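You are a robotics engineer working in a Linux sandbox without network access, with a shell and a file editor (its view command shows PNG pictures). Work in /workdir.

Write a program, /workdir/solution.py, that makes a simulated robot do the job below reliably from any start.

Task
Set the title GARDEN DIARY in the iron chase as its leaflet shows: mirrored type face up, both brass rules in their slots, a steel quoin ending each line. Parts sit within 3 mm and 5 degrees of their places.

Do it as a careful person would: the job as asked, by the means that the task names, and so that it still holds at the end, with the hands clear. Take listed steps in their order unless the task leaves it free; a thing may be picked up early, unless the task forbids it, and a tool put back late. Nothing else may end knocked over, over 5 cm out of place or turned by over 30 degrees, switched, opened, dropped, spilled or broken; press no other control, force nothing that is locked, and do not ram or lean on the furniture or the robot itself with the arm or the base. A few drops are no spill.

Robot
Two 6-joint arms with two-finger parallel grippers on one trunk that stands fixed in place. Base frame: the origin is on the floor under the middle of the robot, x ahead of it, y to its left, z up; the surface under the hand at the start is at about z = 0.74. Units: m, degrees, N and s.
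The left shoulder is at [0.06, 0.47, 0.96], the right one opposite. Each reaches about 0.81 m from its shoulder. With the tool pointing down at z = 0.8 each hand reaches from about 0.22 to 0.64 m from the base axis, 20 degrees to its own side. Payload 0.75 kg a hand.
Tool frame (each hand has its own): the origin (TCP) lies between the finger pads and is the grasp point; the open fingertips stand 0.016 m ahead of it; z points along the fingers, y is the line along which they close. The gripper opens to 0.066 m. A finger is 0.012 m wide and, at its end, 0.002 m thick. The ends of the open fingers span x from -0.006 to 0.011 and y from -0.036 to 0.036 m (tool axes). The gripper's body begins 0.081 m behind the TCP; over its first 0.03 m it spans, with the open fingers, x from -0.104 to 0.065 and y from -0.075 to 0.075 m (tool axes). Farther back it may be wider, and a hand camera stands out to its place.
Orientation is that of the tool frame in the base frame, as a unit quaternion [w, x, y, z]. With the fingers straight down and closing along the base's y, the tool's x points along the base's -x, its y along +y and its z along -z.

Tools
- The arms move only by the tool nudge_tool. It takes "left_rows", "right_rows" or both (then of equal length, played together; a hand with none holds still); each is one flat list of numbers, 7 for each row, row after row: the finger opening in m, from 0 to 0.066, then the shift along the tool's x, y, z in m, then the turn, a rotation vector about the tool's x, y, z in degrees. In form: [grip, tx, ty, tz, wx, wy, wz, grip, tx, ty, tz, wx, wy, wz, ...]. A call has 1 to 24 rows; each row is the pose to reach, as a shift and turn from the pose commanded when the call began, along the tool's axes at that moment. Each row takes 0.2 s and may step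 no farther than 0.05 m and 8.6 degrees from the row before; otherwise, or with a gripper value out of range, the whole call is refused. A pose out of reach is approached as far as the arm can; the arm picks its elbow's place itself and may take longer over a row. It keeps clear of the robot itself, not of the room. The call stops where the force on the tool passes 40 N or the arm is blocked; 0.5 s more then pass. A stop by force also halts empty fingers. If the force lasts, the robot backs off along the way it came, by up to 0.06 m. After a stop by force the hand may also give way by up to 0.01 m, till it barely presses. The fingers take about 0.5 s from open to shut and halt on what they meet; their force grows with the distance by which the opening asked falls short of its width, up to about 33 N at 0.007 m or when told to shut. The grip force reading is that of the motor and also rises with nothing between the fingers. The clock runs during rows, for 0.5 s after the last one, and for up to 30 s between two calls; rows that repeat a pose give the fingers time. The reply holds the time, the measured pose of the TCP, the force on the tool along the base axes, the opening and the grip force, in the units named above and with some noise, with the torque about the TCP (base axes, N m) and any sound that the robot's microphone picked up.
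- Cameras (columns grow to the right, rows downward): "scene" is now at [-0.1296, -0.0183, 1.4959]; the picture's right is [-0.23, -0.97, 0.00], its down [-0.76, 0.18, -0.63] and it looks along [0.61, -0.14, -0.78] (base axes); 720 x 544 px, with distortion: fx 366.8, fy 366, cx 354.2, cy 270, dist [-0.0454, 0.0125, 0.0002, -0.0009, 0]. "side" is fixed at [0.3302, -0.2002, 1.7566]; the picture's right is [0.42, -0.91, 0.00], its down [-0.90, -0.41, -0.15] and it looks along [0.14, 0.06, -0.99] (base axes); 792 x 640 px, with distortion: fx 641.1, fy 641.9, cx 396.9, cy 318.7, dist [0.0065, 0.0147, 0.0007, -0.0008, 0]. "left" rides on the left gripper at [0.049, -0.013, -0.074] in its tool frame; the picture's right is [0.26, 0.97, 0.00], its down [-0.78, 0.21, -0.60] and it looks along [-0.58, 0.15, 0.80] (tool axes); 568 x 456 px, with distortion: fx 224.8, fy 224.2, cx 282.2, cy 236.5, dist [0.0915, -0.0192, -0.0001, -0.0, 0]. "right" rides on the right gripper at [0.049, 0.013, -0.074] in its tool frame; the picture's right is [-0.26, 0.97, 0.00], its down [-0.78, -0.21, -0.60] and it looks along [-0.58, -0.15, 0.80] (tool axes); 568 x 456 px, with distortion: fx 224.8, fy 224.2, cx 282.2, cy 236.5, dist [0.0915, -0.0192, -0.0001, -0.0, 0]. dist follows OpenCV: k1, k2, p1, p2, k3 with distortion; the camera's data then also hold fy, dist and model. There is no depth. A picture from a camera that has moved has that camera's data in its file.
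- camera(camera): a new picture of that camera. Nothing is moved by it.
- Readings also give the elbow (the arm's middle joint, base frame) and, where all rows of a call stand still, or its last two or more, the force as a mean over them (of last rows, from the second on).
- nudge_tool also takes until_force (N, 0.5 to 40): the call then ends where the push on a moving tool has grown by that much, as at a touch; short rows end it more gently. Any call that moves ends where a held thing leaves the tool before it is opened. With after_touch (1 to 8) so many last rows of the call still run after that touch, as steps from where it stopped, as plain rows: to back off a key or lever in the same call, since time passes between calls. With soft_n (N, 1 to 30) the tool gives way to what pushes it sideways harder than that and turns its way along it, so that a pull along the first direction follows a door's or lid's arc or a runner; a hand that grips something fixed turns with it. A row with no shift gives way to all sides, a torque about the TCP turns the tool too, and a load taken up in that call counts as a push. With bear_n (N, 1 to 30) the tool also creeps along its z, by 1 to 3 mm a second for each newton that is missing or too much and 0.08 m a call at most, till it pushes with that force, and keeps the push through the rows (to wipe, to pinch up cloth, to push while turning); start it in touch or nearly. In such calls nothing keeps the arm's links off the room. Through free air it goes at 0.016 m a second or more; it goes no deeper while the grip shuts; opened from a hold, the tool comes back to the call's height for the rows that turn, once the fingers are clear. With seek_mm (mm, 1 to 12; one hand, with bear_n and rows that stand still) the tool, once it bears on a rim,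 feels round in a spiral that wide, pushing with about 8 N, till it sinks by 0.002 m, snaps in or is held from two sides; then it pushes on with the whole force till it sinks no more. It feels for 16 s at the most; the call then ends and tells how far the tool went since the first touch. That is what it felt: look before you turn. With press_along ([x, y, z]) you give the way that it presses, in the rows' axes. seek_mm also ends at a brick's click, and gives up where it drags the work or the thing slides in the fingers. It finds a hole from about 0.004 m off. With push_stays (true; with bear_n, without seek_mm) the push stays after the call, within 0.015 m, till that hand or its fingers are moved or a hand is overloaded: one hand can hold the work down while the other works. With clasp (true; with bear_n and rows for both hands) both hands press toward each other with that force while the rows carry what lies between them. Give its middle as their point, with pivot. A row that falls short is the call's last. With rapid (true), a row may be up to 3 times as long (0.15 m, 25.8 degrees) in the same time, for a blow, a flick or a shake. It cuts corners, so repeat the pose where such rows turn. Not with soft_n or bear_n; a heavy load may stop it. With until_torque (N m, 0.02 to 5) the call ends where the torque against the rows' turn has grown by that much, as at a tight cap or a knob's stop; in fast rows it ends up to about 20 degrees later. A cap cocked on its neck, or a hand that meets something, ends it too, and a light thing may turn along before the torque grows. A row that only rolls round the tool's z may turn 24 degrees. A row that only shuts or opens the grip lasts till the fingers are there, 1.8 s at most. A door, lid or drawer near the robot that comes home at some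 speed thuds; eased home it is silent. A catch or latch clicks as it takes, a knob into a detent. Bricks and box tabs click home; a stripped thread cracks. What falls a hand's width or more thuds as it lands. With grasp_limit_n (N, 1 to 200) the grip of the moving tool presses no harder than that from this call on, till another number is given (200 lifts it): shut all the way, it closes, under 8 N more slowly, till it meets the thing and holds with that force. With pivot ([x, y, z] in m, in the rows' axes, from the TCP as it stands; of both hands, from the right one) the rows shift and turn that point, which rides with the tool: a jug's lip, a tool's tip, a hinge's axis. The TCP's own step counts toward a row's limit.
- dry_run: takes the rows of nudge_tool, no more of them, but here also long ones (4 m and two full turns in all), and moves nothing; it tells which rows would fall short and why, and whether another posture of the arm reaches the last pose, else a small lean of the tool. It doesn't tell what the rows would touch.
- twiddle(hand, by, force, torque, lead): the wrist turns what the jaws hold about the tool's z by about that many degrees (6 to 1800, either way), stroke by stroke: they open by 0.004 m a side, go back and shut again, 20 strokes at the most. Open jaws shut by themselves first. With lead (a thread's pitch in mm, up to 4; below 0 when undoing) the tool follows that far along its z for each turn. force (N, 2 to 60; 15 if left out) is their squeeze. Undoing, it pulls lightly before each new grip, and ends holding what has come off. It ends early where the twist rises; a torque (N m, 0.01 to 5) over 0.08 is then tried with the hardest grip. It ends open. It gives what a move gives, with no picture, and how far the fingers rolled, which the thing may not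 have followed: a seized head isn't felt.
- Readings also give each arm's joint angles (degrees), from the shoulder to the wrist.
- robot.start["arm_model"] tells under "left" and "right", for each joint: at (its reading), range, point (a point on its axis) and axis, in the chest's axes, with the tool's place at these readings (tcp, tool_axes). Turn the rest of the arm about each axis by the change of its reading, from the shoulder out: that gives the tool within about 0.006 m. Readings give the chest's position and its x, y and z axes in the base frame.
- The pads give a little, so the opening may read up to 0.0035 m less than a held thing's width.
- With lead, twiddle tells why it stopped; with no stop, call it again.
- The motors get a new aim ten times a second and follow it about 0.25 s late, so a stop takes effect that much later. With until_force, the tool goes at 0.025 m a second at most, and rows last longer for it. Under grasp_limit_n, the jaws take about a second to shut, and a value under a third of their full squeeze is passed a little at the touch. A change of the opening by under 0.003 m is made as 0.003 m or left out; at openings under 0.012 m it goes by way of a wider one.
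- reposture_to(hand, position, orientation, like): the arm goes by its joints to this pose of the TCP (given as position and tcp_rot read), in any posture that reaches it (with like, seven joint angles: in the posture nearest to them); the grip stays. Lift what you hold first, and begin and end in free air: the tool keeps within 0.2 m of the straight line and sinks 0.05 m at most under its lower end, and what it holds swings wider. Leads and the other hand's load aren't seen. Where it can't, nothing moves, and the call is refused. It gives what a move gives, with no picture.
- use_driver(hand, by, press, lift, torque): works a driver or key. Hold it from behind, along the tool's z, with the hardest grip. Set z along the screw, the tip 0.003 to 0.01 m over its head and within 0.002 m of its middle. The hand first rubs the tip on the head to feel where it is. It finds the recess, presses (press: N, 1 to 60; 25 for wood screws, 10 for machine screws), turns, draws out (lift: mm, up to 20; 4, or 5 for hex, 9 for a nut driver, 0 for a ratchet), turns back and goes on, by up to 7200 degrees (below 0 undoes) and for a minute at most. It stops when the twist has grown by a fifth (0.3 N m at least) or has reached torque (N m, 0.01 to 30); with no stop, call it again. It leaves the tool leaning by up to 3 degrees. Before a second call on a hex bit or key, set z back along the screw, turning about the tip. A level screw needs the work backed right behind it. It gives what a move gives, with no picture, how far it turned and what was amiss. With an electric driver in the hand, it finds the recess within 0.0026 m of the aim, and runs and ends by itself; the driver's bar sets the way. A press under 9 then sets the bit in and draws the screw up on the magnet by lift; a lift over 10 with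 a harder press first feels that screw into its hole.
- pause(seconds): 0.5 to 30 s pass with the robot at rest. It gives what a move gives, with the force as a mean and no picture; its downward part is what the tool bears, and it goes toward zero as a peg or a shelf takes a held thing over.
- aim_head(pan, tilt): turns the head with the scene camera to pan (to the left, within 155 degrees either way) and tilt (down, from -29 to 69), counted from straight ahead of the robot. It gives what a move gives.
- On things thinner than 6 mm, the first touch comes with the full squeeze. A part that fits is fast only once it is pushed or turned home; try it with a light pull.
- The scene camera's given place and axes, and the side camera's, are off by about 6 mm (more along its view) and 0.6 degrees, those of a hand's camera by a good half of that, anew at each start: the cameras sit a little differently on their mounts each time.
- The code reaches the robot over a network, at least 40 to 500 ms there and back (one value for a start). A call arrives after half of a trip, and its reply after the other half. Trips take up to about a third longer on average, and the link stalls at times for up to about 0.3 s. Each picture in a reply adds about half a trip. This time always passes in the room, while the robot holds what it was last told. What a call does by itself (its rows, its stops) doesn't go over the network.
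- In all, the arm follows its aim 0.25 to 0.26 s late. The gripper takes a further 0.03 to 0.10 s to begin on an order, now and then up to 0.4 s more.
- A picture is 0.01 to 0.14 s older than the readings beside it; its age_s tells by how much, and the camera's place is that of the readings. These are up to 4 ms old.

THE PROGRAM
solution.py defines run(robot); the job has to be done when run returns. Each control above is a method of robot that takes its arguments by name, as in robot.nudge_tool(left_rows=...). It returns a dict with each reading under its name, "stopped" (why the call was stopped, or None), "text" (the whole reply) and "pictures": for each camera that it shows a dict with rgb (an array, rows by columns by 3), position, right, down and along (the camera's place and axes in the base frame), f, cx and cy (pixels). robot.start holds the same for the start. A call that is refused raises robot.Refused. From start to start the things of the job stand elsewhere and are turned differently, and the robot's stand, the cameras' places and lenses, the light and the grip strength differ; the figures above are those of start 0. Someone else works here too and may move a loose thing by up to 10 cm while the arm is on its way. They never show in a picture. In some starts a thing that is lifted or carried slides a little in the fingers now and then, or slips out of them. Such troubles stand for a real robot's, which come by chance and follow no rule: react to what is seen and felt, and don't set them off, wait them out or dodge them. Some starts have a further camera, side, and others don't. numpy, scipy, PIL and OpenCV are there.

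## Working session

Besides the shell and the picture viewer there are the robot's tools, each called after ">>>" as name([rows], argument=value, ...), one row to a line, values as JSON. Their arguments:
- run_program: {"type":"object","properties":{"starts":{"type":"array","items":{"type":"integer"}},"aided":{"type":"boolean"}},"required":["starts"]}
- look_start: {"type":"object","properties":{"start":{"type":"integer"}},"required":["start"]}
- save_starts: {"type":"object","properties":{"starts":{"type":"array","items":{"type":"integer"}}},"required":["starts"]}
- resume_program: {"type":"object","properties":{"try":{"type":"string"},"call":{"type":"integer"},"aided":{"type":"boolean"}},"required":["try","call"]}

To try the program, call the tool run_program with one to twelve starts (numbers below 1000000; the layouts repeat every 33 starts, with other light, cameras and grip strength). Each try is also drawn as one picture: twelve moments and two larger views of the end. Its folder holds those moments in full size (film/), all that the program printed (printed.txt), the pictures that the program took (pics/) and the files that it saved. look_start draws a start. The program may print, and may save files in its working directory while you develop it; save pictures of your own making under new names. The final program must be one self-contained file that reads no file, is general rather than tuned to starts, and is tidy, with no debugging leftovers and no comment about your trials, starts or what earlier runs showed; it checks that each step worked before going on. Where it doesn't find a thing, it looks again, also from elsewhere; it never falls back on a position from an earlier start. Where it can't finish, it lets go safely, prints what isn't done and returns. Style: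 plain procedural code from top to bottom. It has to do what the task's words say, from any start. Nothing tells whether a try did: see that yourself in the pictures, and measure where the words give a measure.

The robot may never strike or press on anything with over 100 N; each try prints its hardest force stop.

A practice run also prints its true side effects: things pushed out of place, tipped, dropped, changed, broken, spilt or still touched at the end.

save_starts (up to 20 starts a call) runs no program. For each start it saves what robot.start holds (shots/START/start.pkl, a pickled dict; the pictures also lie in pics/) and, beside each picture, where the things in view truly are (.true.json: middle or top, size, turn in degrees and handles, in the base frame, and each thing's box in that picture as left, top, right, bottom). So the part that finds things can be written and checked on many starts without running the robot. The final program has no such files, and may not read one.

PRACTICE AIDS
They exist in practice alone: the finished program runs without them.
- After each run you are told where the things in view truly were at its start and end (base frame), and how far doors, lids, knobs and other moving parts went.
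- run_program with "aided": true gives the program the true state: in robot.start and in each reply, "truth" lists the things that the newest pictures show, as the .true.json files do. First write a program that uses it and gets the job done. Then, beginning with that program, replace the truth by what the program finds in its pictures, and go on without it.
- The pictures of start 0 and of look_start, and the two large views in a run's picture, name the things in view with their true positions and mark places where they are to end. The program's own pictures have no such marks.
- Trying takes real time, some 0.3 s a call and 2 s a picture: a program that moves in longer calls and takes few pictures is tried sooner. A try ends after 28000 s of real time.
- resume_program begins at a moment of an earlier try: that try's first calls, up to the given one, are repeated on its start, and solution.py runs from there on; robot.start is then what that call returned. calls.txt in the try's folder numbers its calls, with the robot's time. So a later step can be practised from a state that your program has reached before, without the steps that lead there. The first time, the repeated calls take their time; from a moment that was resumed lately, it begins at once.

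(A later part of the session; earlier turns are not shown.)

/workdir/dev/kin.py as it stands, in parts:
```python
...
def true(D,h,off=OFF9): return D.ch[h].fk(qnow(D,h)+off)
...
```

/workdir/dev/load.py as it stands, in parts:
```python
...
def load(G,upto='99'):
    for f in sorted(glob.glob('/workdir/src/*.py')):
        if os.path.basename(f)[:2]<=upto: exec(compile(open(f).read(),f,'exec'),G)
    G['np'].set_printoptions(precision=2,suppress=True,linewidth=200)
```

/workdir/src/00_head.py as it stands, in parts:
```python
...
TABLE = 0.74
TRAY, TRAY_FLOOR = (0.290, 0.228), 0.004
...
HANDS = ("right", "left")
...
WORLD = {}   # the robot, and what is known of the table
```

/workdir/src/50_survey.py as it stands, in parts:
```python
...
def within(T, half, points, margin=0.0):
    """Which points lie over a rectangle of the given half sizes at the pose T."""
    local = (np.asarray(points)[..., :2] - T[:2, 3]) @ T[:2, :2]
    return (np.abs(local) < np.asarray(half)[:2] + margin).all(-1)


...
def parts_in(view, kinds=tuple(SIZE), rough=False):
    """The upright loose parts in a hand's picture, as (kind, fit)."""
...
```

```bash
cd /workdir && cat src/00_head.py src/10_geometry.py src/20_models.py
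```

```text
"""Sets the title GARDEN DIARY in the iron chase: mirrored type, two brass rules and two steel quoins.

The head camera finds the chase and the trays. Each arm calibrates itself on the type that its own camera sees.
The right hand draws the chase into its reach and sets every part; what it cannot reach, a hand first brings to a
clear spot on the table. Lengths are in metres and angles in degrees, except joint angles and twists (radians).
"""
import functools

import cv2
import numpy as np
from scipy.ndimage import gaussian_filter1d, maximum_filter
from scipy.optimize import least_squares
from scipy.spatial.transform import Rotation

# The title as the leaflet shows it. Mirrored type runs from the right end of a line to the left.
LINES = (("G", "A", "R", "D", "E", "N", "quoin"), ("leaf", "D", "I", "A", "R", "Y", "leaf", "quoin"))

# The parts' bodies (along the line, across it, height) and the outlines of their reliefs in tenths of a millimetre.
WIDTHS = {"G": 0.0244, "A": 0.0275, "R": 0.0199, "D": 0.0229, "E": 0.0183, "N": 0.0261, "I": 0.0129, "Y": 0.0215,
          "leaf": 0.0170, "quoin": 0.0220}
SIZE = {**{kind: (width, 0.032, 0.0206) for kind, width in WIDTHS.items()}, "rule": (0.150, 0.008, 0.0206)}
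RELIEF = 0.0024
GLYPHS = {
    "G": "-84 121 -59 131 -25 139 24 137 65 121 94 89 110 42 113 -19 100 -75 77 -107 51 -127 13 -137 -40 -135 -91 "
         "-121 -92 -35 -111 -26 -110 -11 -15 -11 -15 -26 -41 -33 -40 -109 -19 -115 6 -114 28 -105 45 -83 59 -42 60 "
         "23 51 70 31 104 -5 115 -42 109 -66 93 -69 61 -85 58",
    "A": "-26 138 26 138 109 -113 126 -122 126 -137 54 -137 57 -122 84 -115 63 -48 -25 -48 -47 -115 -23 -122 -20 "
         "-137 -127 -137 -127 -123 -109 -115 / 17 87 57 -23 -18 -23",
    "R": "-15 137 87 137 89 121 69 111 69 -113 87 -122 88 -137 8 -137 11 -121 30 -115 29 -21 10 -25 -34 -137 -89 "
         "-137 -86 -121 -69 -114 -29 -19 -52 8 -60 47 -58 88 -45 118 / 30 113 29 1 -5 5 -19 28 -20 86 -8 109",
    "D": "-17 137 101 137 103 122 78 110 78 -113 101 -121 103 -136 -23 -137 -58 -123 -84 -97 -101 -43 -103 32 -91 "
         "82 -75 106 -52 126 / 29 113 29 -113 -13 -113 -34 -99 -47 -69 -51 -18 -50 34 -44 65 -33 89 -11 108",
    "E": "-70 138 80 138 79 121 59 112 59 -113 79 -122 81 -138 -78 -137 -81 -60 -69 -61 -58 -112 15 -113 16 -10 "
         "-27 -10 -34 -39 -46 -41 -46 44 -34 44 -28 16 16 15 15 112 -50 111 -58 67 -70 67",
    "N": "-117 137 -37 136 -39 120 -68 112 -67 -34 43 136 121 137 118 120 92 111 91 -115 117 -123 117 -138 38 -137 "
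         "42 -123 70 -115 69 75 -68 -135 -90 -139 -89 111 -117 121",
    "I": "-53 135 50 137 49 119 27 112 27 -116 49 -122 49 -137 -52 -137 -50 -122 -25 -114 -25 111 -50 120",
    "Y": "-97 139 -32 138 -35 122 -55 112 -16 5 23 112 1 121 0 139 93 140 96 122 77 113 21 -27 21 -112 48 -121 52 "
         "-137 -55 -138 -52 -121 -25 -113 -24 -27 -77 111 -97 123",
    "leaf": "0 133 47 70 67 -1 47 -74 0 -135 -46 -72 -64 0 -45 71",
}

# The chase: distances from its middle, and heights over the table.
OUTER, INNER = (0.0960, 0.0799), (0.0820, 0.0668)
CHANNEL, SLOT, SLOT_END = (0.01105, 0.0438), (0.0581, 0.0668), 0.0757
BED, STRIP, FRAME = 0.006, 0.0157, 0.016
TABLE = 0.74
TRAY, TRAY_FLOOR = (0.290, 0.228), 0.004

# Rough colours, as (top, side) for the solids.
TABLE_COLOUR, TRAY_COLOUR = (195, 150, 90), (105, 68, 45)
BOXWOOD, INK, GREEN = ((200, 160, 95), (125, 92, 46)), ((70, 66, 62), (40, 35, 30)), ((70, 120, 55), (35, 60, 28))
STEEL, BRASS = ((190, 186, 180), (85, 60, 42)), ((175, 125, 32), (78, 42, 8))
IRON, FURNITURE = ((75, 72, 68), (26, 25, 23)), ((130, 82, 52), (50, 28, 14))
BED_COLOURS = ((185, 178, 160), (40, 40, 40))

# A finger in the tool's frame, y counted outward from the opening: five points round the outline of its end
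# (inner face, tip, back), and points that enclose the rest of it.
FINGER_END = np.array([[-10.0, 2.3, -10.0], [-1.05, -0.1, 15.6], [8.9, -0.1, 15.6], [8.9, 2.0, 15.6], [14.1, 12.8, -10.0]]) / 1000
FINGER_ROOT = np.array([[-34, 7, -75], [22, 6, -48], [22, 30, -48], [22, 30, -75], [22, 6, -75]]) / 1000
KNUCKLE = np.array([[x, y, z] for x in (-5, 29) for y in (5, 30) for z in (-42, -62)]) / 1000
PINCH = np.array([0.004, 0.0, 0.0156])   # the middle between the fingertips' edges
OPEN = 0.066

HANDS = ("right", "left")
PARK = {"right": (0.30, -0.50, 1.0), "left": (0.30, 0.45, 1.0)}
DOWN = np.diag([-1.0, 1.0, -1.0, 1.0])   # fingers straight down, the camera on the robot's side

ARMS = {}    # for each hand: its model, its calibration and its present state
WORLD = {}   # the robot, and what is known of the table
# ---------------------------------------------------------------- geometry

def turn(vector):
    """Rotation matrix of a rotation vector in radians."""
    return cv2.Rodrigues(np.array(vector, float))[0]


def about(axis, degrees):
    return turn(np.eye(3)["xyz".index(axis)] * np.radians(degrees))


def pose(rotation=np.eye(3), position=(0, 0, 0)):
    T = np.eye(4)
    T[:3, :3], T[:3, 3] = rotation, position
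    return T


def shift(x=0.0, y=0.0, z=0.0):
    return pose(position=(x, y, z))


def spin(axis, degrees):
    return pose(about(axis, degrees))


def flat(x, y, z, yaw=0.0):
    return pose(about("z", yaw), (x, y, z))


def yaw_of(T):
    return np.degrees(np.arctan2(T[1, 0] - T[0, 1], T[0, 0] + T[1, 1]))


def lean_of(T):
    return np.degrees(np.arccos(np.clip(T[2, 2], -1, 1)))


def wrap(degrees, period=360.0):
    return (degrees + period / 2) % period - period / 2


def inverse(T):
    return pose(T[:3, :3].T, -T[:3, :3].T @ T[:3, 3])


def apply(T, points):
    return np.asarray(points) @ T[:3, :3].T + T[:3, 3]


def twist(T):
    """A pose as six numbers: its shift and its rotation vector."""
    return np.r_[T[:3, 3], Rotation.from_matrix(T[:3, :3]).as_rotvec()]


def untwist(six):
    return pose(turn(six[3:]), six[:3])


def apart(A, B):
    """Distance between two poses, seen from above."""
    return np.linalg.norm(A[:2, 3] - B[:2, 3])


def squared_up(matrix):
    u, _, v = np.linalg.svd(matrix)
    return u @ v


def project(view, points):
    """Pixels of points that are given in the camera's frame."""
    depth = np.maximum(points[..., 2], 1e-4)
    x, y = points[..., 0] / depth, points[..., 1] / depth
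    k1, k2, p1, p2, k3 = view["dist"]
    r2 = np.minimum(x * x + y * y, 3.5)
    scale = 1 + r2 * (k1 + r2 * (k2 + r2 * k3))
    return np.stack([view["f"] * (x * scale + 2 * p1 * x * y + p2 * (r2 + 2 * x * x)) + view["cx"],
                     view["fy"] * (y * scale + 2 * p2 * x * y + p1 * (r2 + 2 * y * y)) + view["cy"]], -1)


def rays(view, pixels):
    """Directions of pixels in the camera's frame."""
    lens = np.array([[view["f"], 0, view["cx"]], [0, view["fy"], view["cy"]], [0, 0, 1]])
    plane = cv2.undistortPointsIter(np.array(pixels, float).reshape(-1, 1, 2), lens, np.array(view["dist"], float),
                                    None, None, (cv2.TERM_CRITERIA_COUNT, 10, 0)).reshape(-1, 2)
    return np.c_[plane, np.ones(len(plane))]


def sample(image, pixels, outside=0):
    pixels = pixels.astype(np.float32)
    return cv2.remap(image, pixels[..., 0], pixels[..., 1], cv2.INTER_LINEAR, borderValue=outside)
# ---------------------------------------------------------------- models of the things

def block(low, high, colours, relief=None):
    """A box with a top and a side colour; a relief is a box cut to the outline of a glyph."""
    low, high = np.array(low, float), np.array(high, float)
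    return dict(T=shift(*(low + high) / 2), half=(high - low) / 2, colours=colours, relief=relief)


def placed(model, T):
    return [dict(box, T=T @ box["T"]) for box in model]


def glyph_outlines(kind):
    return [np.array(loop.split(), float).reshape(-1, 2) * 1e-4 for loop in GLYPHS[kind].split("/")]


@functools.cache
def glyph_stencil(kind):
    """The glyph as a picture of 0.1 mm pixels, indexed by [y, x], its middle at [200, 200]."""
    loops = [np.round(loop * 1e4 + 200).astype(np.int32) for loop in glyph_outlines(kind)]
    return cv2.fillPoly(np.zeros((401, 401), np.uint8), loops, 1)


def part_model(kind):
    """A part's frame has its origin in the middle of the foot, x along the line and y toward the glyph's head."""
    x, y, z = SIZE[kind]
    body = block([-x / 2, -y / 2, 0], [x / 2, y / 2, z], {"quoin": STEEL, "rule": BRASS}.get(kind, BOXWOOD))
    if kind not in GLYPHS:
        return [body]
    return [body, block([-x / 2, -y / 2, z], [x / 2, y / 2, z + RELIEF], GREEN if kind == "leaf" else INK, kind)]


def chase_model():
    """The chase's frame has its origin on the table under its middle, x along the lines and y toward the first line."""
    model = [block([-INNER[0], -INNER[1], 0], [*INNER, BED], BED_COLOURS),
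             block([-INNER[0], -CHANNEL[0], 0], [INNER[0], CHANNEL[0], STRIP], FURNITURE),
             block([INNER[0], -OUTER[1], 0], [*OUTER, FRAME], IRON),
             block([-INNER[0], INNER[1], 0], [INNER[0], OUTER[1], FRAME], IRON),
             block([-INNER[0], CHANNEL[1], 0], [INNER[0], SLOT[0], STRIP], FURNITURE),
             block([SLOT_END, SLOT[0], 0], [INNER[0], SLOT[1], STRIP], FURNITURE),
             block([-INNER[0], SLOT[0], 0], [-SLOT_END, SLOT[1], STRIP], FURNITURE)]
    return model + placed(model[2:], spin("z", 180))


def cast(eye, directions, model, ground):
    """The colours that rays from the eye meet in a model."""
    nearest = np.full(len(directions), np.inf)
    colours = np.tile(np.array(ground, float), (len(directions), 1))
    for box in model:
        start, along = apply(inverse(box["T"]), eye), directions @ box["T"][:3, :3] + 1e-12
        middle, reach = -start / along, box["half"] / np.abs(along)
        entries = middle - reach
        entry, leave = entries.max(1), (middle + reach).min(1)
        hit = np.flatnonzero((entry < leave) & (entry > 0) & (entry < nearest))
        side = entries[hit, 2] < entry[hit]
        if box["relief"]:
            depths = np.linspace(entry[hit], leave[hit], 5)
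            cells = np.round((start[:2] + depths[..., None] * along[hit, :2]) * 1e4).astype(int) + 200
            inside = glyph_stencil(box["relief"])[cells[..., 1], cells[..., 0]] > 0
            hit, side = hit[inside.any(0)], (side | ~inside[0])[inside.any(0)]
        nearest[hit] = entry[hit]
        colours[hit] = np.array(box["colours"], float)[side.astype(int)]
    return colours


def edge_points(model, spacing):
    """Points along all edges of a model, and the edges' directions there."""
    points, directions = [], []
    for box in model:
        x, y, z = box["half"]
        loops = glyph_outlines(box["relief"]) if box["relief"] else [np.array([[x, y], [-x, y], [-x, -y], [x, -y]])]
        edges = [([*a, level], [*b, level]) for loop in loops for a, b in zip(loop, np.roll(loop, 1, 0)) for level in (z, -z)]
        if not box["relief"]:
            edges += [([*corner, z], [*corner, -z]) for corner in loops[0]]
        for a, b in apply(box["T"], np.array(edges)):
            length = np.linalg.norm(b - a)
            count = int(length / spacing + 0.3)
            points += [a + (b - a) * (i + 0.5) / count for i in range(count)]
            directions += [(b - a) / length] * count
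    return np.array(points), np.array(directions)


# ---------------------------------------------------------------- fitting a model to a picture

PROFILE = 3.0   # pixels on each side of an edge that are compared


def match_edges(view, T, edges, scene, ground, reach):
    """Finds a model's visible edges within reach pixels of where the pose T (in the camera's frame) puts them.

    Returns the points found, their pixels, the edges' normals in the picture and how many points were sought."""
    points, directions = edges
    seen = apply(T, points)
    pixels = project(view, seen)
    along = project(view, apply(T, points + 1e-4 * directions)) - pixels
    along /= np.linalg.norm(along, axis=1, keepdims=True) + 1e-12
    normals = np.c_[-along[:, 1], along[:, 0]]
    back = inverse(T)

    def across(keep, offsets):
        return pixels[keep, None] + np.asarray(offsets)[None, :, None] * normals[keep, None]

    def expected(keep, offsets):
        colours = cast(back[:3, 3], rays(view, across(keep, offsets)) @ back[:3, :3].T, scene, ground)
        return colours.reshape(len(keep), len(offsets), 3)

    keep = np.flatnonzero((seen[:, 2] > 0.02) & (np.hypot(seen[:, 0], seen[:, 1]) < 1.7 * seen[:, 2]))
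    if len(keep):
        keep = keep[sample(view["open"], across(keep, [-PROFILE - 1, 0, PROFILE + 1])).min(1) > 0]
    if len(keep):
        keep = keep[np.ptp(expected(keep, [-0.35, 0.35]), axis=1).max(1) > 25]
    if not len(keep):
        return points[:0], pixels[:0], normals[:0], 0
    wanted = expected(keep, np.arange(-PROFILE - 2, PROFILE + 2.01, 0.25) + 1e-3)
    wanted = np.sqrt(gaussian_filter1d(wanted ** 2, 4.0, axis=1))[:, 8:-8:2].transpose(0, 2, 1)
    wanted -= wanted.mean(2, keepdims=True)
    line = across(keep, np.arange(-PROFILE - reach, PROFILE + reach + 0.01, 0.5))
    real = sum(sample(view["image"], line + side * along[keep, None]) for side in (-1, 0, 1)) / 3
    real = np.lib.stride_tricks.sliding_window_view(real, wanted.shape[2], axis=1)
    real = real - real.mean(3, keepdims=True)
    strength = np.sqrt((wanted ** 2).sum((1, 2)))[:, None] + 1e-6
    score = np.einsum("kscw,kcw->ks", real, wanted) / strength / np.sqrt((real ** 2).sum((2, 3)) + (0.15 * strength) ** 2)
    best = score[:, 1:-1].argmax(1) + 1
    before, peak, after = (score[np.arange(len(keep)), best + i] for i in (-1, 0, 1))
    offset = (best + np.clip(0.5 * (before - after) / np.minimum(before - 2 * peak + after, -1e-9), -1, 1)) * 0.5 - reach
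    good = (peak > 0.75) & (peak >= before) & (peak >= after)
    return points[keep][good], (pixels[keep] + offset[:, None] * normals[keep])[good], normals[keep][good], len(keep)


def fit_model(view, guess, model, leeway, reaches, around=(), ground=TABLE_COLOUR, spacing=0.0015):
    """Refines a model's pose in the camera's frame; leeway is how far the guess may be off, as a twist.

    Returns the pose, the share of the visible edges that agree, their number and the pose's information matrix."""
    edges, T = edge_points(model, spacing), guess
    prior = np.diag(1 / np.square(leeway))
    for reach in reaches:
        points, pixels, normals, sought = match_edges(view, T, edges, [*model, *around], ground, reach)
        if len(points) < 8:
            return dict(T=guess, share=0.0, count=0, information=np.zeros((6, 6)))

        def misses(T):
            return ((project(view, apply(T, points)) - pixels) * normals).sum(1)

        for _ in range(5):
            miss = misses(T)
            slope = np.stack([(misses(T @ untwist(step)) - miss) / 1e-5 for step in np.eye(6) * 1e-5], 1)
            spread = max(0.6, 1.5 * np.median(np.abs(miss)))
            weight = 1 / (1 + (miss / spread) ** 2) ** 2 / spread ** 2
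            information = slope.T @ (slope * weight[:, None])
            T = T @ untwist(-np.linalg.solve(information + prior, slope.T @ (weight * miss) + prior @ twist(inverse(guess) @ T)))
    count = int((np.abs(misses(T)) < 0.8).sum())
    return dict(T=T, share=count / sought, count=count, information=information)
```

```bash
cd /workdir && cat src/30_find.py src/40_arm.py src/50_survey.py; cat tmp/x1.py
```

```text
# ---------------------------------------------------------------- finding things in a picture

def brightness(colours):
    return np.log(colours[..., 0] + 25)


def greyness(colours):
    """High on iron, steel and ink, low on wood."""
    return (colours[..., 2] + 8) / (colours[..., 0] + 8)


def yellowness(colours):
    """High on brass."""
    return (colours[..., 1] - colours[..., 2]) / (colours[..., 1] + 15)


def grid(xs, ys, z):
    return np.stack([*np.meshgrid(xs, ys), np.full((len(ys), len(xs)), z)], -1)


def overhead(view, xs, ys, z):
    """A level plane as seen from straight above, indexed by [y, x], and where the picture shows it."""
    points = apply(inverse(view["T"]), grid(xs, ys, z))
    pixels = project(view, points)
    shown = (sample(view["open"], pixels) > 0) & (np.hypot(points[..., 0], points[..., 1]) < 1.7 * points[..., 2])
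    return sample(view["image"], pixels), shown


@functools.cache
def templates(kind, step):
    """A thing from above at many turns: its feature, the turns, the patterns and the weights of their pixels."""
    if kind == "chase":
        model, feature, rim, turns = chase_model(), greyness, 0.012, np.arange(0, 180, 3.0)
    elif kind == "tray":
        model = [block([-TRAY[0] / 2, -TRAY[1] / 2, 0], [TRAY[0] / 2, TRAY[1] / 2, TRAY_FLOOR], [TRAY_COLOUR] * 2)]
        feature, rim, turns = brightness, 0.024, np.arange(0, 180, 3.0)
    elif kind in GLYPHS:
        model, feature, rim, turns = part_model(kind), greyness, 0.002, np.arange(0, 360, 10.0)
    elif kind == "quoin":
        model, feature, rim, turns = part_model(kind), greyness, 0.006, np.arange(0, 180, 7.5)
    else:
        model, feature, rim, turns = part_model(kind), yellowness, 0.010, np.arange(0, 180, 2.0)
    half = np.max([np.abs(box["T"][:2, 3]) + box["half"][:2] for box in model], 0) + rim
    radius = int(np.linalg.norm(half) / step) + 1
    fine = np.arange(-3 * radius, 3 * radius + 1) * step / 3
    points = grid(fine, fine, 0.0)
    colours = cast(np.array([0, 0, 10.0]), points.reshape(-1, 3) - [0, 0, 10.0], model, TABLE_COLOUR)
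    weight = (np.abs(points[..., :2]) < half).all(-1).astype(np.float32)
    pattern = feature(colours.reshape(points.shape)).astype(np.float32)
    both = cv2.GaussianBlur(np.dstack([pattern * weight, weight]), (0, 0), 1.6)
    cells = grid(fine[::3], fine[::3], 0.0)
    turned = np.array([sample(both, (cells @ about("z", yaw))[..., :2] * 3 / step + 3 * radius) for yaw in turns])
    weights = (turned[..., 1] > 0.75).reshape(len(turns), -1).astype(np.float32)
    patterns = (turned[..., 0] / np.maximum(turned[..., 1], 0.1)).reshape(len(turns), -1)
    patterns = (patterns - (patterns * weights).sum(1, keepdims=True) / weights.sum(1, keepdims=True)) * weights
    return feature, turns, patterns / np.linalg.norm(patterns, axis=1, keepdims=True), weights


def scan(view, kinds, xs, ys, z, least):
    """Template search on a level plane. Returns the local best matches as (score, kind, x, y, yaw), best first."""
    step = round(xs[1] - xs[0], 5)
    colours, shown = overhead(view, xs, ys, z)
    matches = []
    if not shown.any():
        return matches
    for kind in kinds:
        feature, turns, patterns, weights = templates(kind, step)
        image = feature(colours)
        image = np.where(shown, image - np.median(image[shown]), 0).astype(np.float32)
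        size = int(round(patterns.shape[1] ** 0.5))
        spread = cv2.blur(image ** 2, (size // 2, size // 2)) - cv2.blur(image, (size // 2, size // 2)) ** 2
        if kind in ("rule", "quoin"):
            worth = image > 0.18
        else:
            worth = spread > 0.06 ** 2 if kind in GLYPHS else shown
        rows, columns = np.nonzero(worth & shown)
        windows = np.lib.stride_tricks.sliding_window_view(np.pad(image, size // 2), (size, size))
        best, which = np.zeros(image.shape), np.zeros(image.shape, int)
        for first in range(0, len(rows), 1000):
            at = rows[first:first + 1000], columns[first:first + 1000]
            patches = windows[at].reshape(len(at[0]), -1)
            area = weights.sum(1)
            variance = patches ** 2 @ weights.T - (patches @ weights.T) ** 2 / area
            score = patches @ patterns.T / np.sqrt(np.maximum(variance, 0) + area * 0.03 ** 2)
            best[at], which[at] = score.max(1), score.argmax(1)
        peaks = np.argwhere((best > least) & (best == maximum_filter(best, max(5, size // 3))))
        matches += [(best[i, j], kind, xs[j], ys[i], turns[which[i, j]]) for i, j in peaks]
    return sorted(matches, reverse=True)


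def finger_points(points, side, opening):
    return (points + [0, opening / 2, 0]) * [1, side, 1]


def past_fingers(view, mount, opening, margin):
    """The pixels of a hand's camera that its fingers leave free."""
    free = np.ones(view["rgb"].shape[:2], np.uint8)
    for side in (-1, 1):
        for piece in (np.vstack([FINGER_END, FINGER_ROOT]), KNUCKLE):
            corners = apply(inverse(mount), finger_points(piece, side, opening))
            lines = np.linspace(corners[:, None], corners[None], 6).reshape(-1, 3)
            cv2.fillConvexPoly(free, cv2.convexHull(project(view, lines).round().astype(np.int32)), 0)
    return cv2.erode(free, np.ones((2 * margin + 1,) * 2, np.uint8), borderValue=0)
# ---------------------------------------------------------------- the arms

JOINTS = [0, 1, 3, 4, 5, 6]   # the six real ones among the seven readings


def camera_pose(picture):
    return pose(squared_up(np.array([picture["right"], picture["down"], picture["along"]]).T), picture["position"])


def set_up_arm(start, hand):
    model = start["arm_model"][hand]
    chest = pose(squared_up(np.array(start["chest axes"]).T), start["chest position"])
    axes = np.array(model["axis"])[JOINTS] @ chest[:3, :3].T
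    zero = np.radians(model["at"])[JOINTS]
    home = chest @ pose(squared_up(np.array(model["tool_axes"]).T), model["tcp"])
    mount = inverse(home) @ camera_pose(start["pictures"][hand])
    ARMS[hand] = dict(points=apply(chest, np.array(model["point"])[JOINTS]), zero=zero, home=home,
                      axes=axes / np.linalg.norm(axes, axis=1, keepdims=True), given_mount=mount,
                      mount=mount, offsets=np.zeros(6), trim=np.zeros(6), q=zero, aim=home,
                      opening=OPEN, gap=start[hand + "_finger_gap"])


def forward(arm, q):
    """The tool's pose at the joint angles q, and its Jacobian."""
    T, axes, points = np.eye(4), [], []
    for axis, point, angle in zip(arm["axes"], arm["points"], q - arm["zero"]):
        axes.append(T[:3, :3] @ axis)
        points.append(apply(T, point))
        rotation = turn(axis * angle)
        T = T @ pose(rotation, point - rotation @ point)
    T = T @ arm["home"]
    return T, np.vstack([np.cross(axes, T[:3, 3] - np.array(points)).T, np.array(axes).T])


def backward(arm, T, q):
    """The joint angles near q that bring the tool to T, or as near as they can."""
    for _ in range(25):
        here, jacobian = forward(arm, q)
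        miss = np.r_[T[:3, 3] - here[:3, 3], Rotation.from_matrix(T[:3, :3] @ here[:3, :3].T).as_rotvec()]
        if np.abs(miss).max() < 1e-6:
            break
        step = np.linalg.solve(jacobian.T @ jacobian + 1e-6 * np.eye(6), jacobian.T @ miss)
        q = q + step * min(1, 0.4 / np.abs(step).max())
        q[2] = max(q[2], 0.3)
    return q


def tool_pose(hand):
    """Where the tool truly is."""
    arm = ARMS[hand]
    return forward(arm, arm["q"] + arm["offsets"])[0]


def from_shoulder(hand, point):
    """Distance and bearing of a point from a shoulder, seen from above."""
    x, y = np.asarray(point)[:2] - ARMS[hand]["points"][0, :2]
    return np.hypot(x, y), np.degrees(np.arctan2(y, x))


def posture(hand, T):
    """The joint readings at which the tool is truly at T, with the elbow up."""
    arm = ARMS[hand]
    bearing = from_shoulder(hand, T[:3, 3])[1]
    q = backward(arm, T, np.radians([bearing, 35, 70, 0, 75, bearing - yaw_of(T @ DOWN)])) - arm["offsets"]
    q[5] = wrap(q[5], 2 * np.pi)
    return q


def reachable(hand, T, spare=0.0):
    """Whether the arm takes this pose well inside its joints' ranges; spare is a further margin in degrees."""
    arm = ARMS[hand]
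    if from_shoulder(hand, T[:3, 3] - 0.2 * T[:3, 2])[0] > 0.61:
        return False
    q = posture(hand, T)
    met = np.linalg.norm(forward(arm, q + arm["offsets"])[0][:3, 3] - T[:3, 3]) < 1e-3
    _, shoulder, elbow, twisted, bent, rolled = np.degrees(q)
    return bool(met and shoulder < 67 - spare and 34 + 2 * spare < elbow < 150 and abs(twisted) < 100
                and 15 < bent < 122 and abs(rolled) < 171 - 2 * spare)


def lag_limits(hand, q):
    """How far the joints rest from their aims: after turning forward, and after turning back."""
    reach = from_shoulder(hand, forward(ARMS[hand], q)[0][:3, 3])[0]
    return (np.radians([-0.2, 0.35, -0.35, -0.2, -0.25, -0.25]) + ARMS[hand]["trim"],
            np.radians([0.2, 0.4 + 3.3 * reach, 0.7, 0.2, 0.25, 0.35]) + ARMS[hand]["trim"])


def take_readings(reply):
    for hand, arm in ARMS.items():
        w, x, y, z = reply[hand + "_tcp_rot"]
        read = pose(Rotation.from_quat([x, y, z, w]).as_matrix(), reply[hand + "_position"])
        arm["q"] = backward(arm, read, np.radians(reply[hand + "_joint angles"])[JOINTS])
        arm["gap"] = reply[hand + "_finger_gap"]


def send(hand, aims):
    """Plays the motors' aims as rows. Returns whether all of them ran."""
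    arm = ARMS[hand]
    steps, last = [], arm["aim"]
    for aim in aims:
        step = twist(inverse(last) @ aim)
        count = int(max(np.linalg.norm(step[:3]) / 0.048, np.linalg.norm(step[3:]) / np.radians(8.2))) + 1
        steps += [last @ untwist(step * (i + 1) / count) for i in range(count)]
        last = aim
    for first in range(0, len(steps), 20):
        chunk = steps[first:first + 20]
        rows = [[arm["opening"], *twist(inverse(arm["aim"]) @ aim) * np.repeat([1, 180 / np.pi], 3)] for aim in chunk]
        reply = WORLD["robot"].nudge_tool(**{hand + "_rows": np.ravel(rows).tolist()})
        take_readings(reply)
        arm["aim"] = chunk[-1]
        if reply["stopped"]:
            arm["aim"] = forward(arm, arm["q"])[0]
            return False
    return True


def move(hand, *targets, opening=None, stride=0.04, dwell=0):
    """Takes the tool along straight lines through the true poses given, leading each joint by its friction."""
    arm = ARMS[hand]
    if opening is not None:
        arm["opening"] = float(np.clip(opening, 0, OPEN))
    path = [arm["q"]]
    for target in targets:
        begin, end = path[-1], posture(hand, target)
        origin = forward(arm, begin + arm["offsets"])[0][:3, 3]
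        swing = np.degrees(abs(end[0] - begin[0] - end[5] + begin[5]))
        count = int(max(np.linalg.norm(target[:3, 3] - origin) / stride, swing / 7.6)) + 1
        for share in np.arange(1, count + 1) / count:
            q = begin + share * (end - begin) + arm["offsets"]
            between = pose(forward(arm, q)[0][:3, :3], origin + share * (target[:3, 3] - origin))
            path.append(backward(arm, between, q) - arm["offsets"])
    lag, aims = arm["q"] - backward(arm, arm["aim"], arm["q"]), []
    for before, q in zip(path, path[1:]):
        lag = np.clip(lag - 25 * (q - before), *lag_limits(hand, q))
        aims.append(forward(arm, q - lag)[0])
    aims = aims or [arm["aim"]]
    return send(hand, aims + aims[-1:] * dwell)


def park(hand):
    here = tool_pose(hand)
    move(hand, shift(z=max(0, 0.86 - here[2, 3])) @ here, shift(*PARK[hand]) @ DOWN, opening=OPEN)


# ---------------------------------------------------------------- the cameras

def look(camera):
    """A new picture, with the camera's best known pose T and the pixels that show the room."""
    view = dict(WORLD["robot"].camera(camera=camera)["pictures"][camera], camera=camera)
    view["image"] = view["rgb"].astype(np.float32)
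    if camera in ARMS:
        arm = ARMS[camera]
        arm["q"] = view["q"] = backward(arm, camera_pose(view) @ inverse(arm["given_mount"]), arm["q"])
        view["gap"] = arm["gap"]
        return aligned(view)
    return dict(view, T=camera_pose(view), open=np.ones(view["rgb"].shape[:2], np.uint8))


def aligned(view):
    """A hand's picture under the arm's present calibration."""
    arm = ARMS[view["camera"]]
    return dict(view, T=forward(arm, view["q"] + arm["offsets"])[0] @ arm["mount"],
                open=past_fingers(view, arm["mount"], view["gap"], 2))


def measure_mount(views):
    """Finds the camera's place on its hand from the outline of the fingers. Returns whether that outline was met."""
    arm, view = ARMS[views[0]["camera"]], views[0]
    light = np.log(cv2.GaussianBlur(np.max([v["image"].max(2) for v in views], 0), (0, 0), 0.7) + 40)
    points, ahead, inside = [], [], []
    for side in (-1, 1):
        corners = finger_points(FINGER_END, side, view["gap"])
        for a, b, shares in ((0, 1, np.linspace(0.05, 0.92, 10)), (1, 2, np.linspace(0.25, 0.75, 6)), (4, 3, np.linspace(0.3, 0.92, 10))):
            points += [corners[a] + share * (corners[b] - corners[a]) for share in shares]
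            ahead += [corners[a] + (share + 0.01) * (corners[b] - corners[a]) for share in shares]
            inside += [corners.mean(0)] * len(shares)

    def pixels(error, points):
        return project(view, apply(inverse(arm["given_mount"] @ untwist(error)), points))

    error, leeway = np.zeros(6), np.array([0.003, 0.003, 0.005, 0.005, 0.005, 0.005])
    for reach in (20, 12, 8, 5, 3):
        at = pixels(error, points)
        normals = (pixels(error, ahead) - at) @ [[0, 1], [-1, 0]]
        normals *= (np.sign(((at - pixels(error, inside)) * normals).sum(1)) / np.linalg.norm(normals, axis=1))[:, None]
        steps = np.arange(-reach, reach + 0.1, 0.25)
        slope = gaussian_filter1d(sample(light, at[:, None] + steps[None, :, None] * normals[:, None]), 2, axis=1, order=1)
        found = at + steps[slope.argmax(1), None] * normals
        error = least_squares(lambda e: np.r_[((pixels(e, points) - found) * normals).sum(1), e / leeway], error,
                              x_scale=leeway, loss="cauchy", f_scale=max(1, reach / 4)).x
    met = np.mean(np.abs(((pixels(error, points) - found) * normals).sum(1)) < 1) > 0.75
    if met:
        arm["mount"] = arm["given_mount"] @ untwist(error)
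    return met


def calibrate(hand, sightings):
    """Fits the joints' zero errors so that each upright landmark stands at one place in all pictures.

    A sighting is (view, fit, name of the landmark, height of its foot). Returns the typical miss in metres."""
    arm = ARMS[hand]
    names = sorted({name for _, _, name, _ in sightings})
    first = {name: view["T"] @ fit["T"] for view, fit, name, _ in sightings}
    floor = np.diag(np.square([0.0004] * 3 + [0.004] * 3))
    weights = [np.linalg.cholesky(np.linalg.inv(4 * np.linalg.inv(fit["information"] + np.eye(6)) + floor)).T
               for _, fit, _, _ in sightings]

    def misses(x):
        mount = arm["mount"] @ untwist(x[6:12])
        cameras = {id(view): view for view, _, _, _ in sightings}
        cameras = {key: forward(arm, view["q"] + x[:6])[0] @ mount for key, view in cameras.items()}
        places = dict(zip(names, x[12:].reshape(-1, 3)))
        return [twist(inverse(cameras[id(view)] @ fit["T"]) @ flat(*places[name][:2], z, np.degrees(places[name][2])))
                for view, fit, name, z in sightings]

    leeway = np.r_[np.radians([2.5] * 6), 0.0004, 0.0004, 0.0006, 0.004, 0.004, 0.004]
    x = np.r_[arm["offsets"], np.zeros(6), np.ravel([[*first[name][:2, 3], np.radians(yaw_of(first[name]))] for name in names])]
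    for loss in ("soft_l1", "cauchy"):
        x = least_squares(lambda x: np.r_[np.ravel([w @ m for w, m in zip(weights, misses(x))]), x[:12] / leeway], x,
                          loss=loss, f_scale=2.0, x_scale="jac", max_nfev=30).x
    typical = np.median(np.linalg.norm(np.array(misses(x))[:, :3], axis=1))
    arm["offsets"], arm["mount"] = x[:6], arm["mount"] @ untwist(x[6:12])
    return typical
# ---------------------------------------------------------------- what lies where

class Trouble(Exception):
    """The job cannot go on."""


def within(T, half, points, margin=0.0):
    """Which points lie over a rectangle of the given half sizes at the pose T."""
    local = (np.asarray(points)[..., :2] - T[:2, 3]) @ T[:2, :2]
    return (np.abs(local) < np.asarray(half)[:2] + margin).all(-1)


def ground_at(point):
    """Height and colour of what a loose part stands on."""
    if any(within(tray, np.array(TRAY) / 2, point) for tray in WORLD["trays"].values()):
        return TABLE + TRAY_FLOOR, TRAY_COLOUR
    return TABLE, TABLE_COLOUR


def find_chase_and_trays():
    for pan, tilt in ((-12, 50), (-25, 55), (5, 55), (-12, 40)):
        WORLD["robot"].aim_head(pan=pan, tilt=tilt)
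        view = look("scene")
        chases = scan(view, ["chase"], np.arange(0.25, 0.8, 0.005), np.arange(-0.55, 0.35, 0.005), TABLE + FRAME, 0.5)
        table, shown = overhead(view, np.arange(0.25, 0.6, 0.005), np.arange(-0.5, 0.3, 0.005), TABLE)
        wood = greyness(cv2.blur(view["image"], (3, 3))) < 1.45 * np.percentile(greyness(table[shown]), 30)
        trays = scan(dict(view, open=wood.astype(np.uint8)), ["tray"], np.arange(0.15, 0.9, 0.008),
                     np.arange(-0.8, 0.5, 0.008), TABLE + 0.008, 0.45)[:2]
        if chases and len(trays) == 2:
            WORLD["chase"] = flat(*chases[0][2:4], TABLE, chases[0][4])
            WORLD["trays"] = {hand: flat(x, y, TABLE, yaw) for hand, (_, _, x, y, yaw) in zip(HANDS, sorted(trays, key=lambda t: t[3]))}
            return
    raise Trouble("the chase and the two trays were not found")


def fit_part(view, kind, T, rough=False):
    """Measures an upright part near the pose T. The leeway is wide while the arm is not calibrated."""
    leeway = (0.01, 0.01, 0.008, 0.07, 0.07, 0.2) if rough else (0.01, 0.01, 0.0007, 0.006, 0.006, 0.2)
    reaches = (14, 8, 3, 2) if kind == "rule" else (6, 3, 2)
    fit = fit_model(view, inverse(view["T"]) @ T, part_model(kind), leeway, reaches, ground=ground_at(T[:3, 3])[1])
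    fit["sure"] = fit["share"] > {"rule": 0.6, "quoin": 0.82}.get(kind, 0.8) and fit["count"] > (45 if kind == "quoin" else 70)
    return fit


def parts_in(view, kinds=tuple(SIZE), rough=False):
    """The upright loose parts in a hand's picture, as (kind, fit)."""
    xs, ys = (np.arange(-0.24, 0.24, 0.002) + middle for middle in view["T"][:2, 3])
    spots = []
    for match in scan(view, kinds, xs, ys, TABLE + 0.024, 0.6):
        if not within(WORLD["chase"], OUTER, match[2:4], -0.005):
            spot = next((s for s in spots if np.hypot(*np.subtract(s[0][2:4], match[2:4])) < 0.012), None)
            spots.append([match]) if spot is None else spot.append(match)
    found = []
    for spot in spots:
        fits = [(kind, fit_part(view, kind, flat(x, y, ground_at((x, y))[0], yaw), rough)) for _, kind, x, y, yaw in spot[:4]]
        found += sorted((f for f in fits if f[1]["sure"]), key=lambda f: f[1]["count"] * f[1]["share"] ** 4)[-1:]
    found.sort(key=lambda f: -f[1]["count"])
    return [f for i, f in enumerate(found)
            if all(np.linalg.norm(f[1]["T"][:3, 3] - other[1]["T"][:3, 3]) > 0.015 for other in found[:i])]


def upright(T):
    return flat(*T[:2, 3], ground_at(T[:3, 3])[0], yaw_of(T))


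def note_part(kind, T):
    """Enters a part in the list of loose ones, in place of whatever was thought to be there."""
    part = dict(kind=kind, T=T)
    WORLD["loose"] = [p for p in WORLD["loose"] if apart(p["T"], T) > (0.06 if p["kind"] == kind == "rule" else 0.014)] + [part]
    return part


def viewpoint(hand, point, yaw, lean=0.0, distance=0.2):
    """A reachable pose from which the hand's camera sees a point clear of the fingers, or None."""
    bearing = from_shoulder(hand, point)[1]
    sight = ARMS[hand]["mount"] @ shift(0, -0.55 * distance, 0.835 * distance)
    for more in (0, 10, 20, 30, 40):
        rotation = (spin("z", bearing) @ spin("y", -lean - more) @ spin("z", yaw - bearing) @ DOWN)[:3, :3]
        T = pose(rotation, np.asarray(point) - rotation @ sight[:3, 3])
        T[2, 3] = max(T[2, 3], 0.82 + 0.001 * abs(lean + more))
        if T[0, 3] < 0.62 and reachable(hand, T, 2):
            return T
    return None


def survey(hand):
    """Looks at the hand's tray from several sides, calibrates the arm on the letters there and lists the parts."""
    tray = WORLD["trays"][hand][:3, 3] + [0, 0, 0.025]
    bearing = from_shoulder(hand, tray)[1]
    views, sightings = [], []
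    for attempt in range(3):
        stations = ((-0.05, 0.04, -100, 0, 0.19), (-0.03, -0.05, -70, 15, 0.21), (-0.09, 0.0, -20, -10, 0.17),
                    (0.03, 0.0, 0, 25, 0.23), (-0.03, 0.0, 30, 0, 0.24), (-0.03, 0.06, 75, 18, 0.19), (-0.05, -0.04, 110, 0, 0.19))
        for x, y, yaw, lean, distance in stations:
            T = viewpoint(hand, tray + [x + 0.04 * attempt, y, 0], bearing + yaw + 15 * attempt, lean, distance)
            if T is not None and move(hand, T, opening=OPEN, dwell=2):
                views.append(look(hand))
        if not views or not measure_mount(views):
            continue
        sightings = [(view, fit, kind, TABLE + TRAY_FLOOR) for view in map(aligned, views)
                     for kind, fit in parts_in(view, rough=True)
                     if len(kind) == 1 and within(WORLD["trays"][hand], np.array(TRAY) / 2, (view["T"] @ fit["T"])[:3, 3], 0.02)]
        if len(sightings) >= 12 and calibrate(hand, sightings) < 0.0015:
            for view in map(aligned, views):
                for kind, fit in parts_in(view):
                    note_part(kind, upright(view["T"] @ fit["T"]))
            return
    raise Trouble(f"the {hand} arm could not be calibrated")
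def run(robot):
    WORLD.update(robot=robot,loose=[])
    for h in HANDS: set_up_arm(robot.start,h)
    for h in HANDS: park(h)
    find_chase_and_trays()
    print('chase',WORLD['chase'][:2,3],yaw_of(WORLD['chase']),[(T[:2,3],round(yaw_of(T))) for T in WORLD['trays'].values()])
    global calibrate
    oc=calibrate
    def calibrate(h,s):
        r=oc(h,s);print(h,len(s),'miss',round(r*1000,2),np.degrees(ARMS[h]['offsets']),twist(inverse(ARMS[h]['given_mount'])@ARMS[h]['mount'])*1000);return r
    for h in HANDS[::-1]: survey(h);park(h)
    print(' '.join('%s(%.4f,%.4f,%.1f)'%(p['kind'],*p['T'][:2,3],yaw_of(p['T'])) for p in WORLD['loose']))
    h='right';rng=np.random.default_rng(0)
    for base in (flat(.36,-.1,.84,-90)@DOWN,flat(.33,-.25,.83,0)@DOWN):
        move(h,shift(z=.03)@base);T=base
        for i in range(30):
            if i%3==0: T=shift(*rng.normal(0,.003,3))@base
            move(h,T,stride=.005)
    park(h)
```

```bash
cd /workdir && ls runs runs/009_start9 && cat runs/009_start9/printed.txt && ls dev tmp && cat dev/plot.py && cat tmp/sheet.py
```

```text
runs:
002_start1
004_start9
005_start9
006_start9
007_start9
008_start30
008_start8
009_start9

runs/009_start9:
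calls.txt
film
film.png
log.pkl
pics
printed.txt
solution.py
chase [ 0.49 -0.14] 84.0 [(array([ 0.48, -0.43]), 165), (array([0.51, 0.14]), 177)]
left 21 miss 1.52 [ 0.   -0.36  0.1  -0.75 -2.26  0.98] [-0.83  0.88  5.77 -4.32  0.36  1.22]
left 39 miss 1.31 [ 0.   -0.36  0.18 -0.87 -2.47  1.19] [-0.98  0.64  5.52 -5.84  1.2   2.44]
right 21 miss 1.86 [ 0.   -0.23 -0.01 -1.4   1.98  2.46] [ 3.61  2.37  0.59 -0.51  0.93  0.11]
right 39 miss 1.72 [ 0.   -0.39  0.17 -1.46  2.02  2.5 ] [3.67 2.58 0.94 1.46 0.92 0.11]
right 51 miss 1.53 [-0.   -0.36  0.19 -1.51  2.11  2.45] [ 3.66  2.94  0.97  2.7   1.11 -0.2 ]
Traceback (most recent call last):
  File "solution.py", line 786, in run
    try: fn(rec)
         ~~^^^^^
  File "solution.py", line 803, in run
    for h in HANDS[::-1]: survey(h);park(h)
                          ~~~~~~^^^
  File "solution.py", line 756, in survey
    raise Trouble(f"the {hand} arm could not be calibrated")
<run_path>.Trouble: the right arm could not be calibrated

calls 78 real 159 cpu 69
dev:
__pycache__
fit.py
kin.py
load.py
plot.py
tail.py
vis.py

tmp:
a.png
an1.py
an2.py
an3.py
an4.py
an5.py
an6.py
an7.py
an8.py
ch.pkl
ch2.pkl
d16.png
d21.png
d3.png
d41.png
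de1.py
f1.py
f2.py
fi1.py
fi2.pkl
fi2.py
fi3.py
fing.pkl
gl1.pkl
gl1.py
gl2.pkl
gl2.py
gl3.pkl
gl3.py
glyphs.txt
kd.pkl
l2.py
layouts.py
pl1.py
ru1.py
sc1.py
sc2.py
sheet.py
x1.py
import numpy as np,cv2
def panel(series,title='',W=320,H=300,xr=None,yr=None):
    im=np.full((H,W,3),255,np.uint8);A=np.vstack([np.c_[x,y] for x,y,*_ in series if len(x)])
    x0,x1=xr or(A[:,0].min(),A[:,0].max()+1e-9);y0,y1=yr or(A[:,1].min(),A[:,1].max()+1e-9)
    P=lambda x,y:(int(40+(x-x0)/(x1-x0)*(W-50)),int(H-20-(y-y0)/(y1-y0)*(H-40)))
    for t in np.linspace(y0,y1,7): cv2.line(im,P(x0,t),P(x1,t),(225,)*3);cv2.putText(im,'%.2f'%t,(0,P(x0,t)[1]+4),0,.35,(0,0,0))
    for t in np.linspace(x0,x1,5): cv2.putText(im,'%.2f'%t,(P(t,y0)[0]-15,H-5),0,.35,(0,0,0))
    for x,y,c,m in series:
        if m=='-': cv2.polylines(im,[np.array([P(a,b) for a,b in zip(x,y)])],False,c)
        else:
            for a,b in zip(x,y): cv2.drawMarker(im,P(a,b),c,m,6)
    cv2.putText(im,title,(50,12),0,.45,(0,0,0));return im
import sys; sys.path.insert(0,'/workdir/dev')
from kin import *; import pickle,cv2
def sheet(L,idx,name='tmp/a.png',cols=3,f=1.0,gam=1.0):
    ims=[cv2.resize(L['log'][i]['pics'][0]['rgb'][:,:,::-1],None,fx=f,fy=f,interpolation=cv2.INTER_CUBIC) for i in idx]
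    ims=[(255*(im/255.)**gam).astype(np.uint8) for im in ims]
    for i,im in zip(idx,ims): cv2.putText(im,str(i)+' '+L['log'][i]['tag'],(5,20),0,.6,(0,255,0),2)
    while len(ims)%cols: ims.append(ims[0]*0)
    cv2.imwrite(name,np.vstack([np.hstack(ims[k:k+cols]) for k in range(0,len(ims),cols)]))
if __name__=='__main__':
    L=pickle.load(open(sys.argv[1]+'/log.pkl','rb'))
    sheet(L,eval(sys.argv[2]),**(eval(sys.argv[3]) if len(sys.argv)>3 else {}))
```

View /workdir/start0/pics/000_side.png

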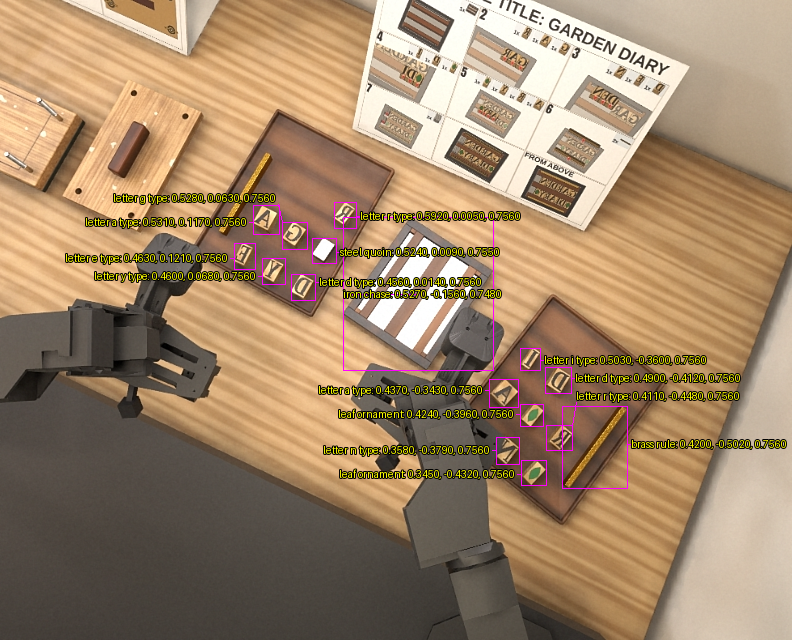

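```bash
cd /workdir && export OPENBLAS_NUM_THREADS=1 && cat > dev/logs.py <<'E'
import pickle,cv2,numpy as np,copy,json,glob
def getlog(run):
    p=glob.glob('/workdir/runs/%s*/log.pkl'%run)[0]
    return pickle.load(open(p,'rb'))
def restore(G,e):
    G['ARMS'].clear();G['ARMS'].update(copy.deepcopy(e['arms']));G['WORLD'].clear();G['WORLD'].update(copy.deepcopy(e['world']))
def view_of(G,e,re=True):
    rgb=cv2.imdecode(e['png'],1);v=dict(e['v'],rgb=rgb,image=rgb.astype(np.float32))
    if v['camera']=='scene' or v['camera']=='side': return dict(v,open=np.ones(rgb.shape[:2],np.uint8))
    return G['aligned'](v)
def truth(s):
    out={}
    for f in glob.glob('/workdir/shots/%d/pics/*.true.json'%(s%33)):
        for t in json.load(open(f))['things']: out[json.dumps(t.get('name'))+str(t.get('middle') or t.get('top'))]=t
    return list(out.values())
E
cat > tmp/ca1.py <<'E'
import sys;sys.path.insert(0,'/workdir/dev');from load import *;load(globals(),'50');from logs import *
L=getlog('009');restore(globals(),L['end'])
print(truth(9)[0])
res={}
for h in HANDS:
    V=[view_of(globals(),e) for e in L['log'] if e['k']=='view' and e['v']['camera']==h]
    t=time.process_time()
    S=[(v,f,k,TABLE+TRAY_FLOOR) for v in V for k,f in parts_in(v,rough=True) if len(k)==1 and within(WORLD["trays"][h], np.array(TRAY) / 2, (v["T"] @ f["T"])[:3, 3], 0.02)]
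    print(h,len(V),len(S),'cpu',time.process_time()-t)
    res[h]=(V,S)
pickle.dump(res,open('tmp/ca1.pkl','wb'))
E
python tmp/ca1.py
```

```text
{'name': 'iron chase', 'centre': [0.482, -0.147, 0.748], 'size': [0.192, 0.16, 0.016], 'yaw': -95.0, 'tilt': 0, 'foot_top_z': [0.74, 0.756], 'box': [1, 57, 182, 167]}
right 21 50 cpu 15.153003989
left 14 38 cpu 9.945251715000001
```

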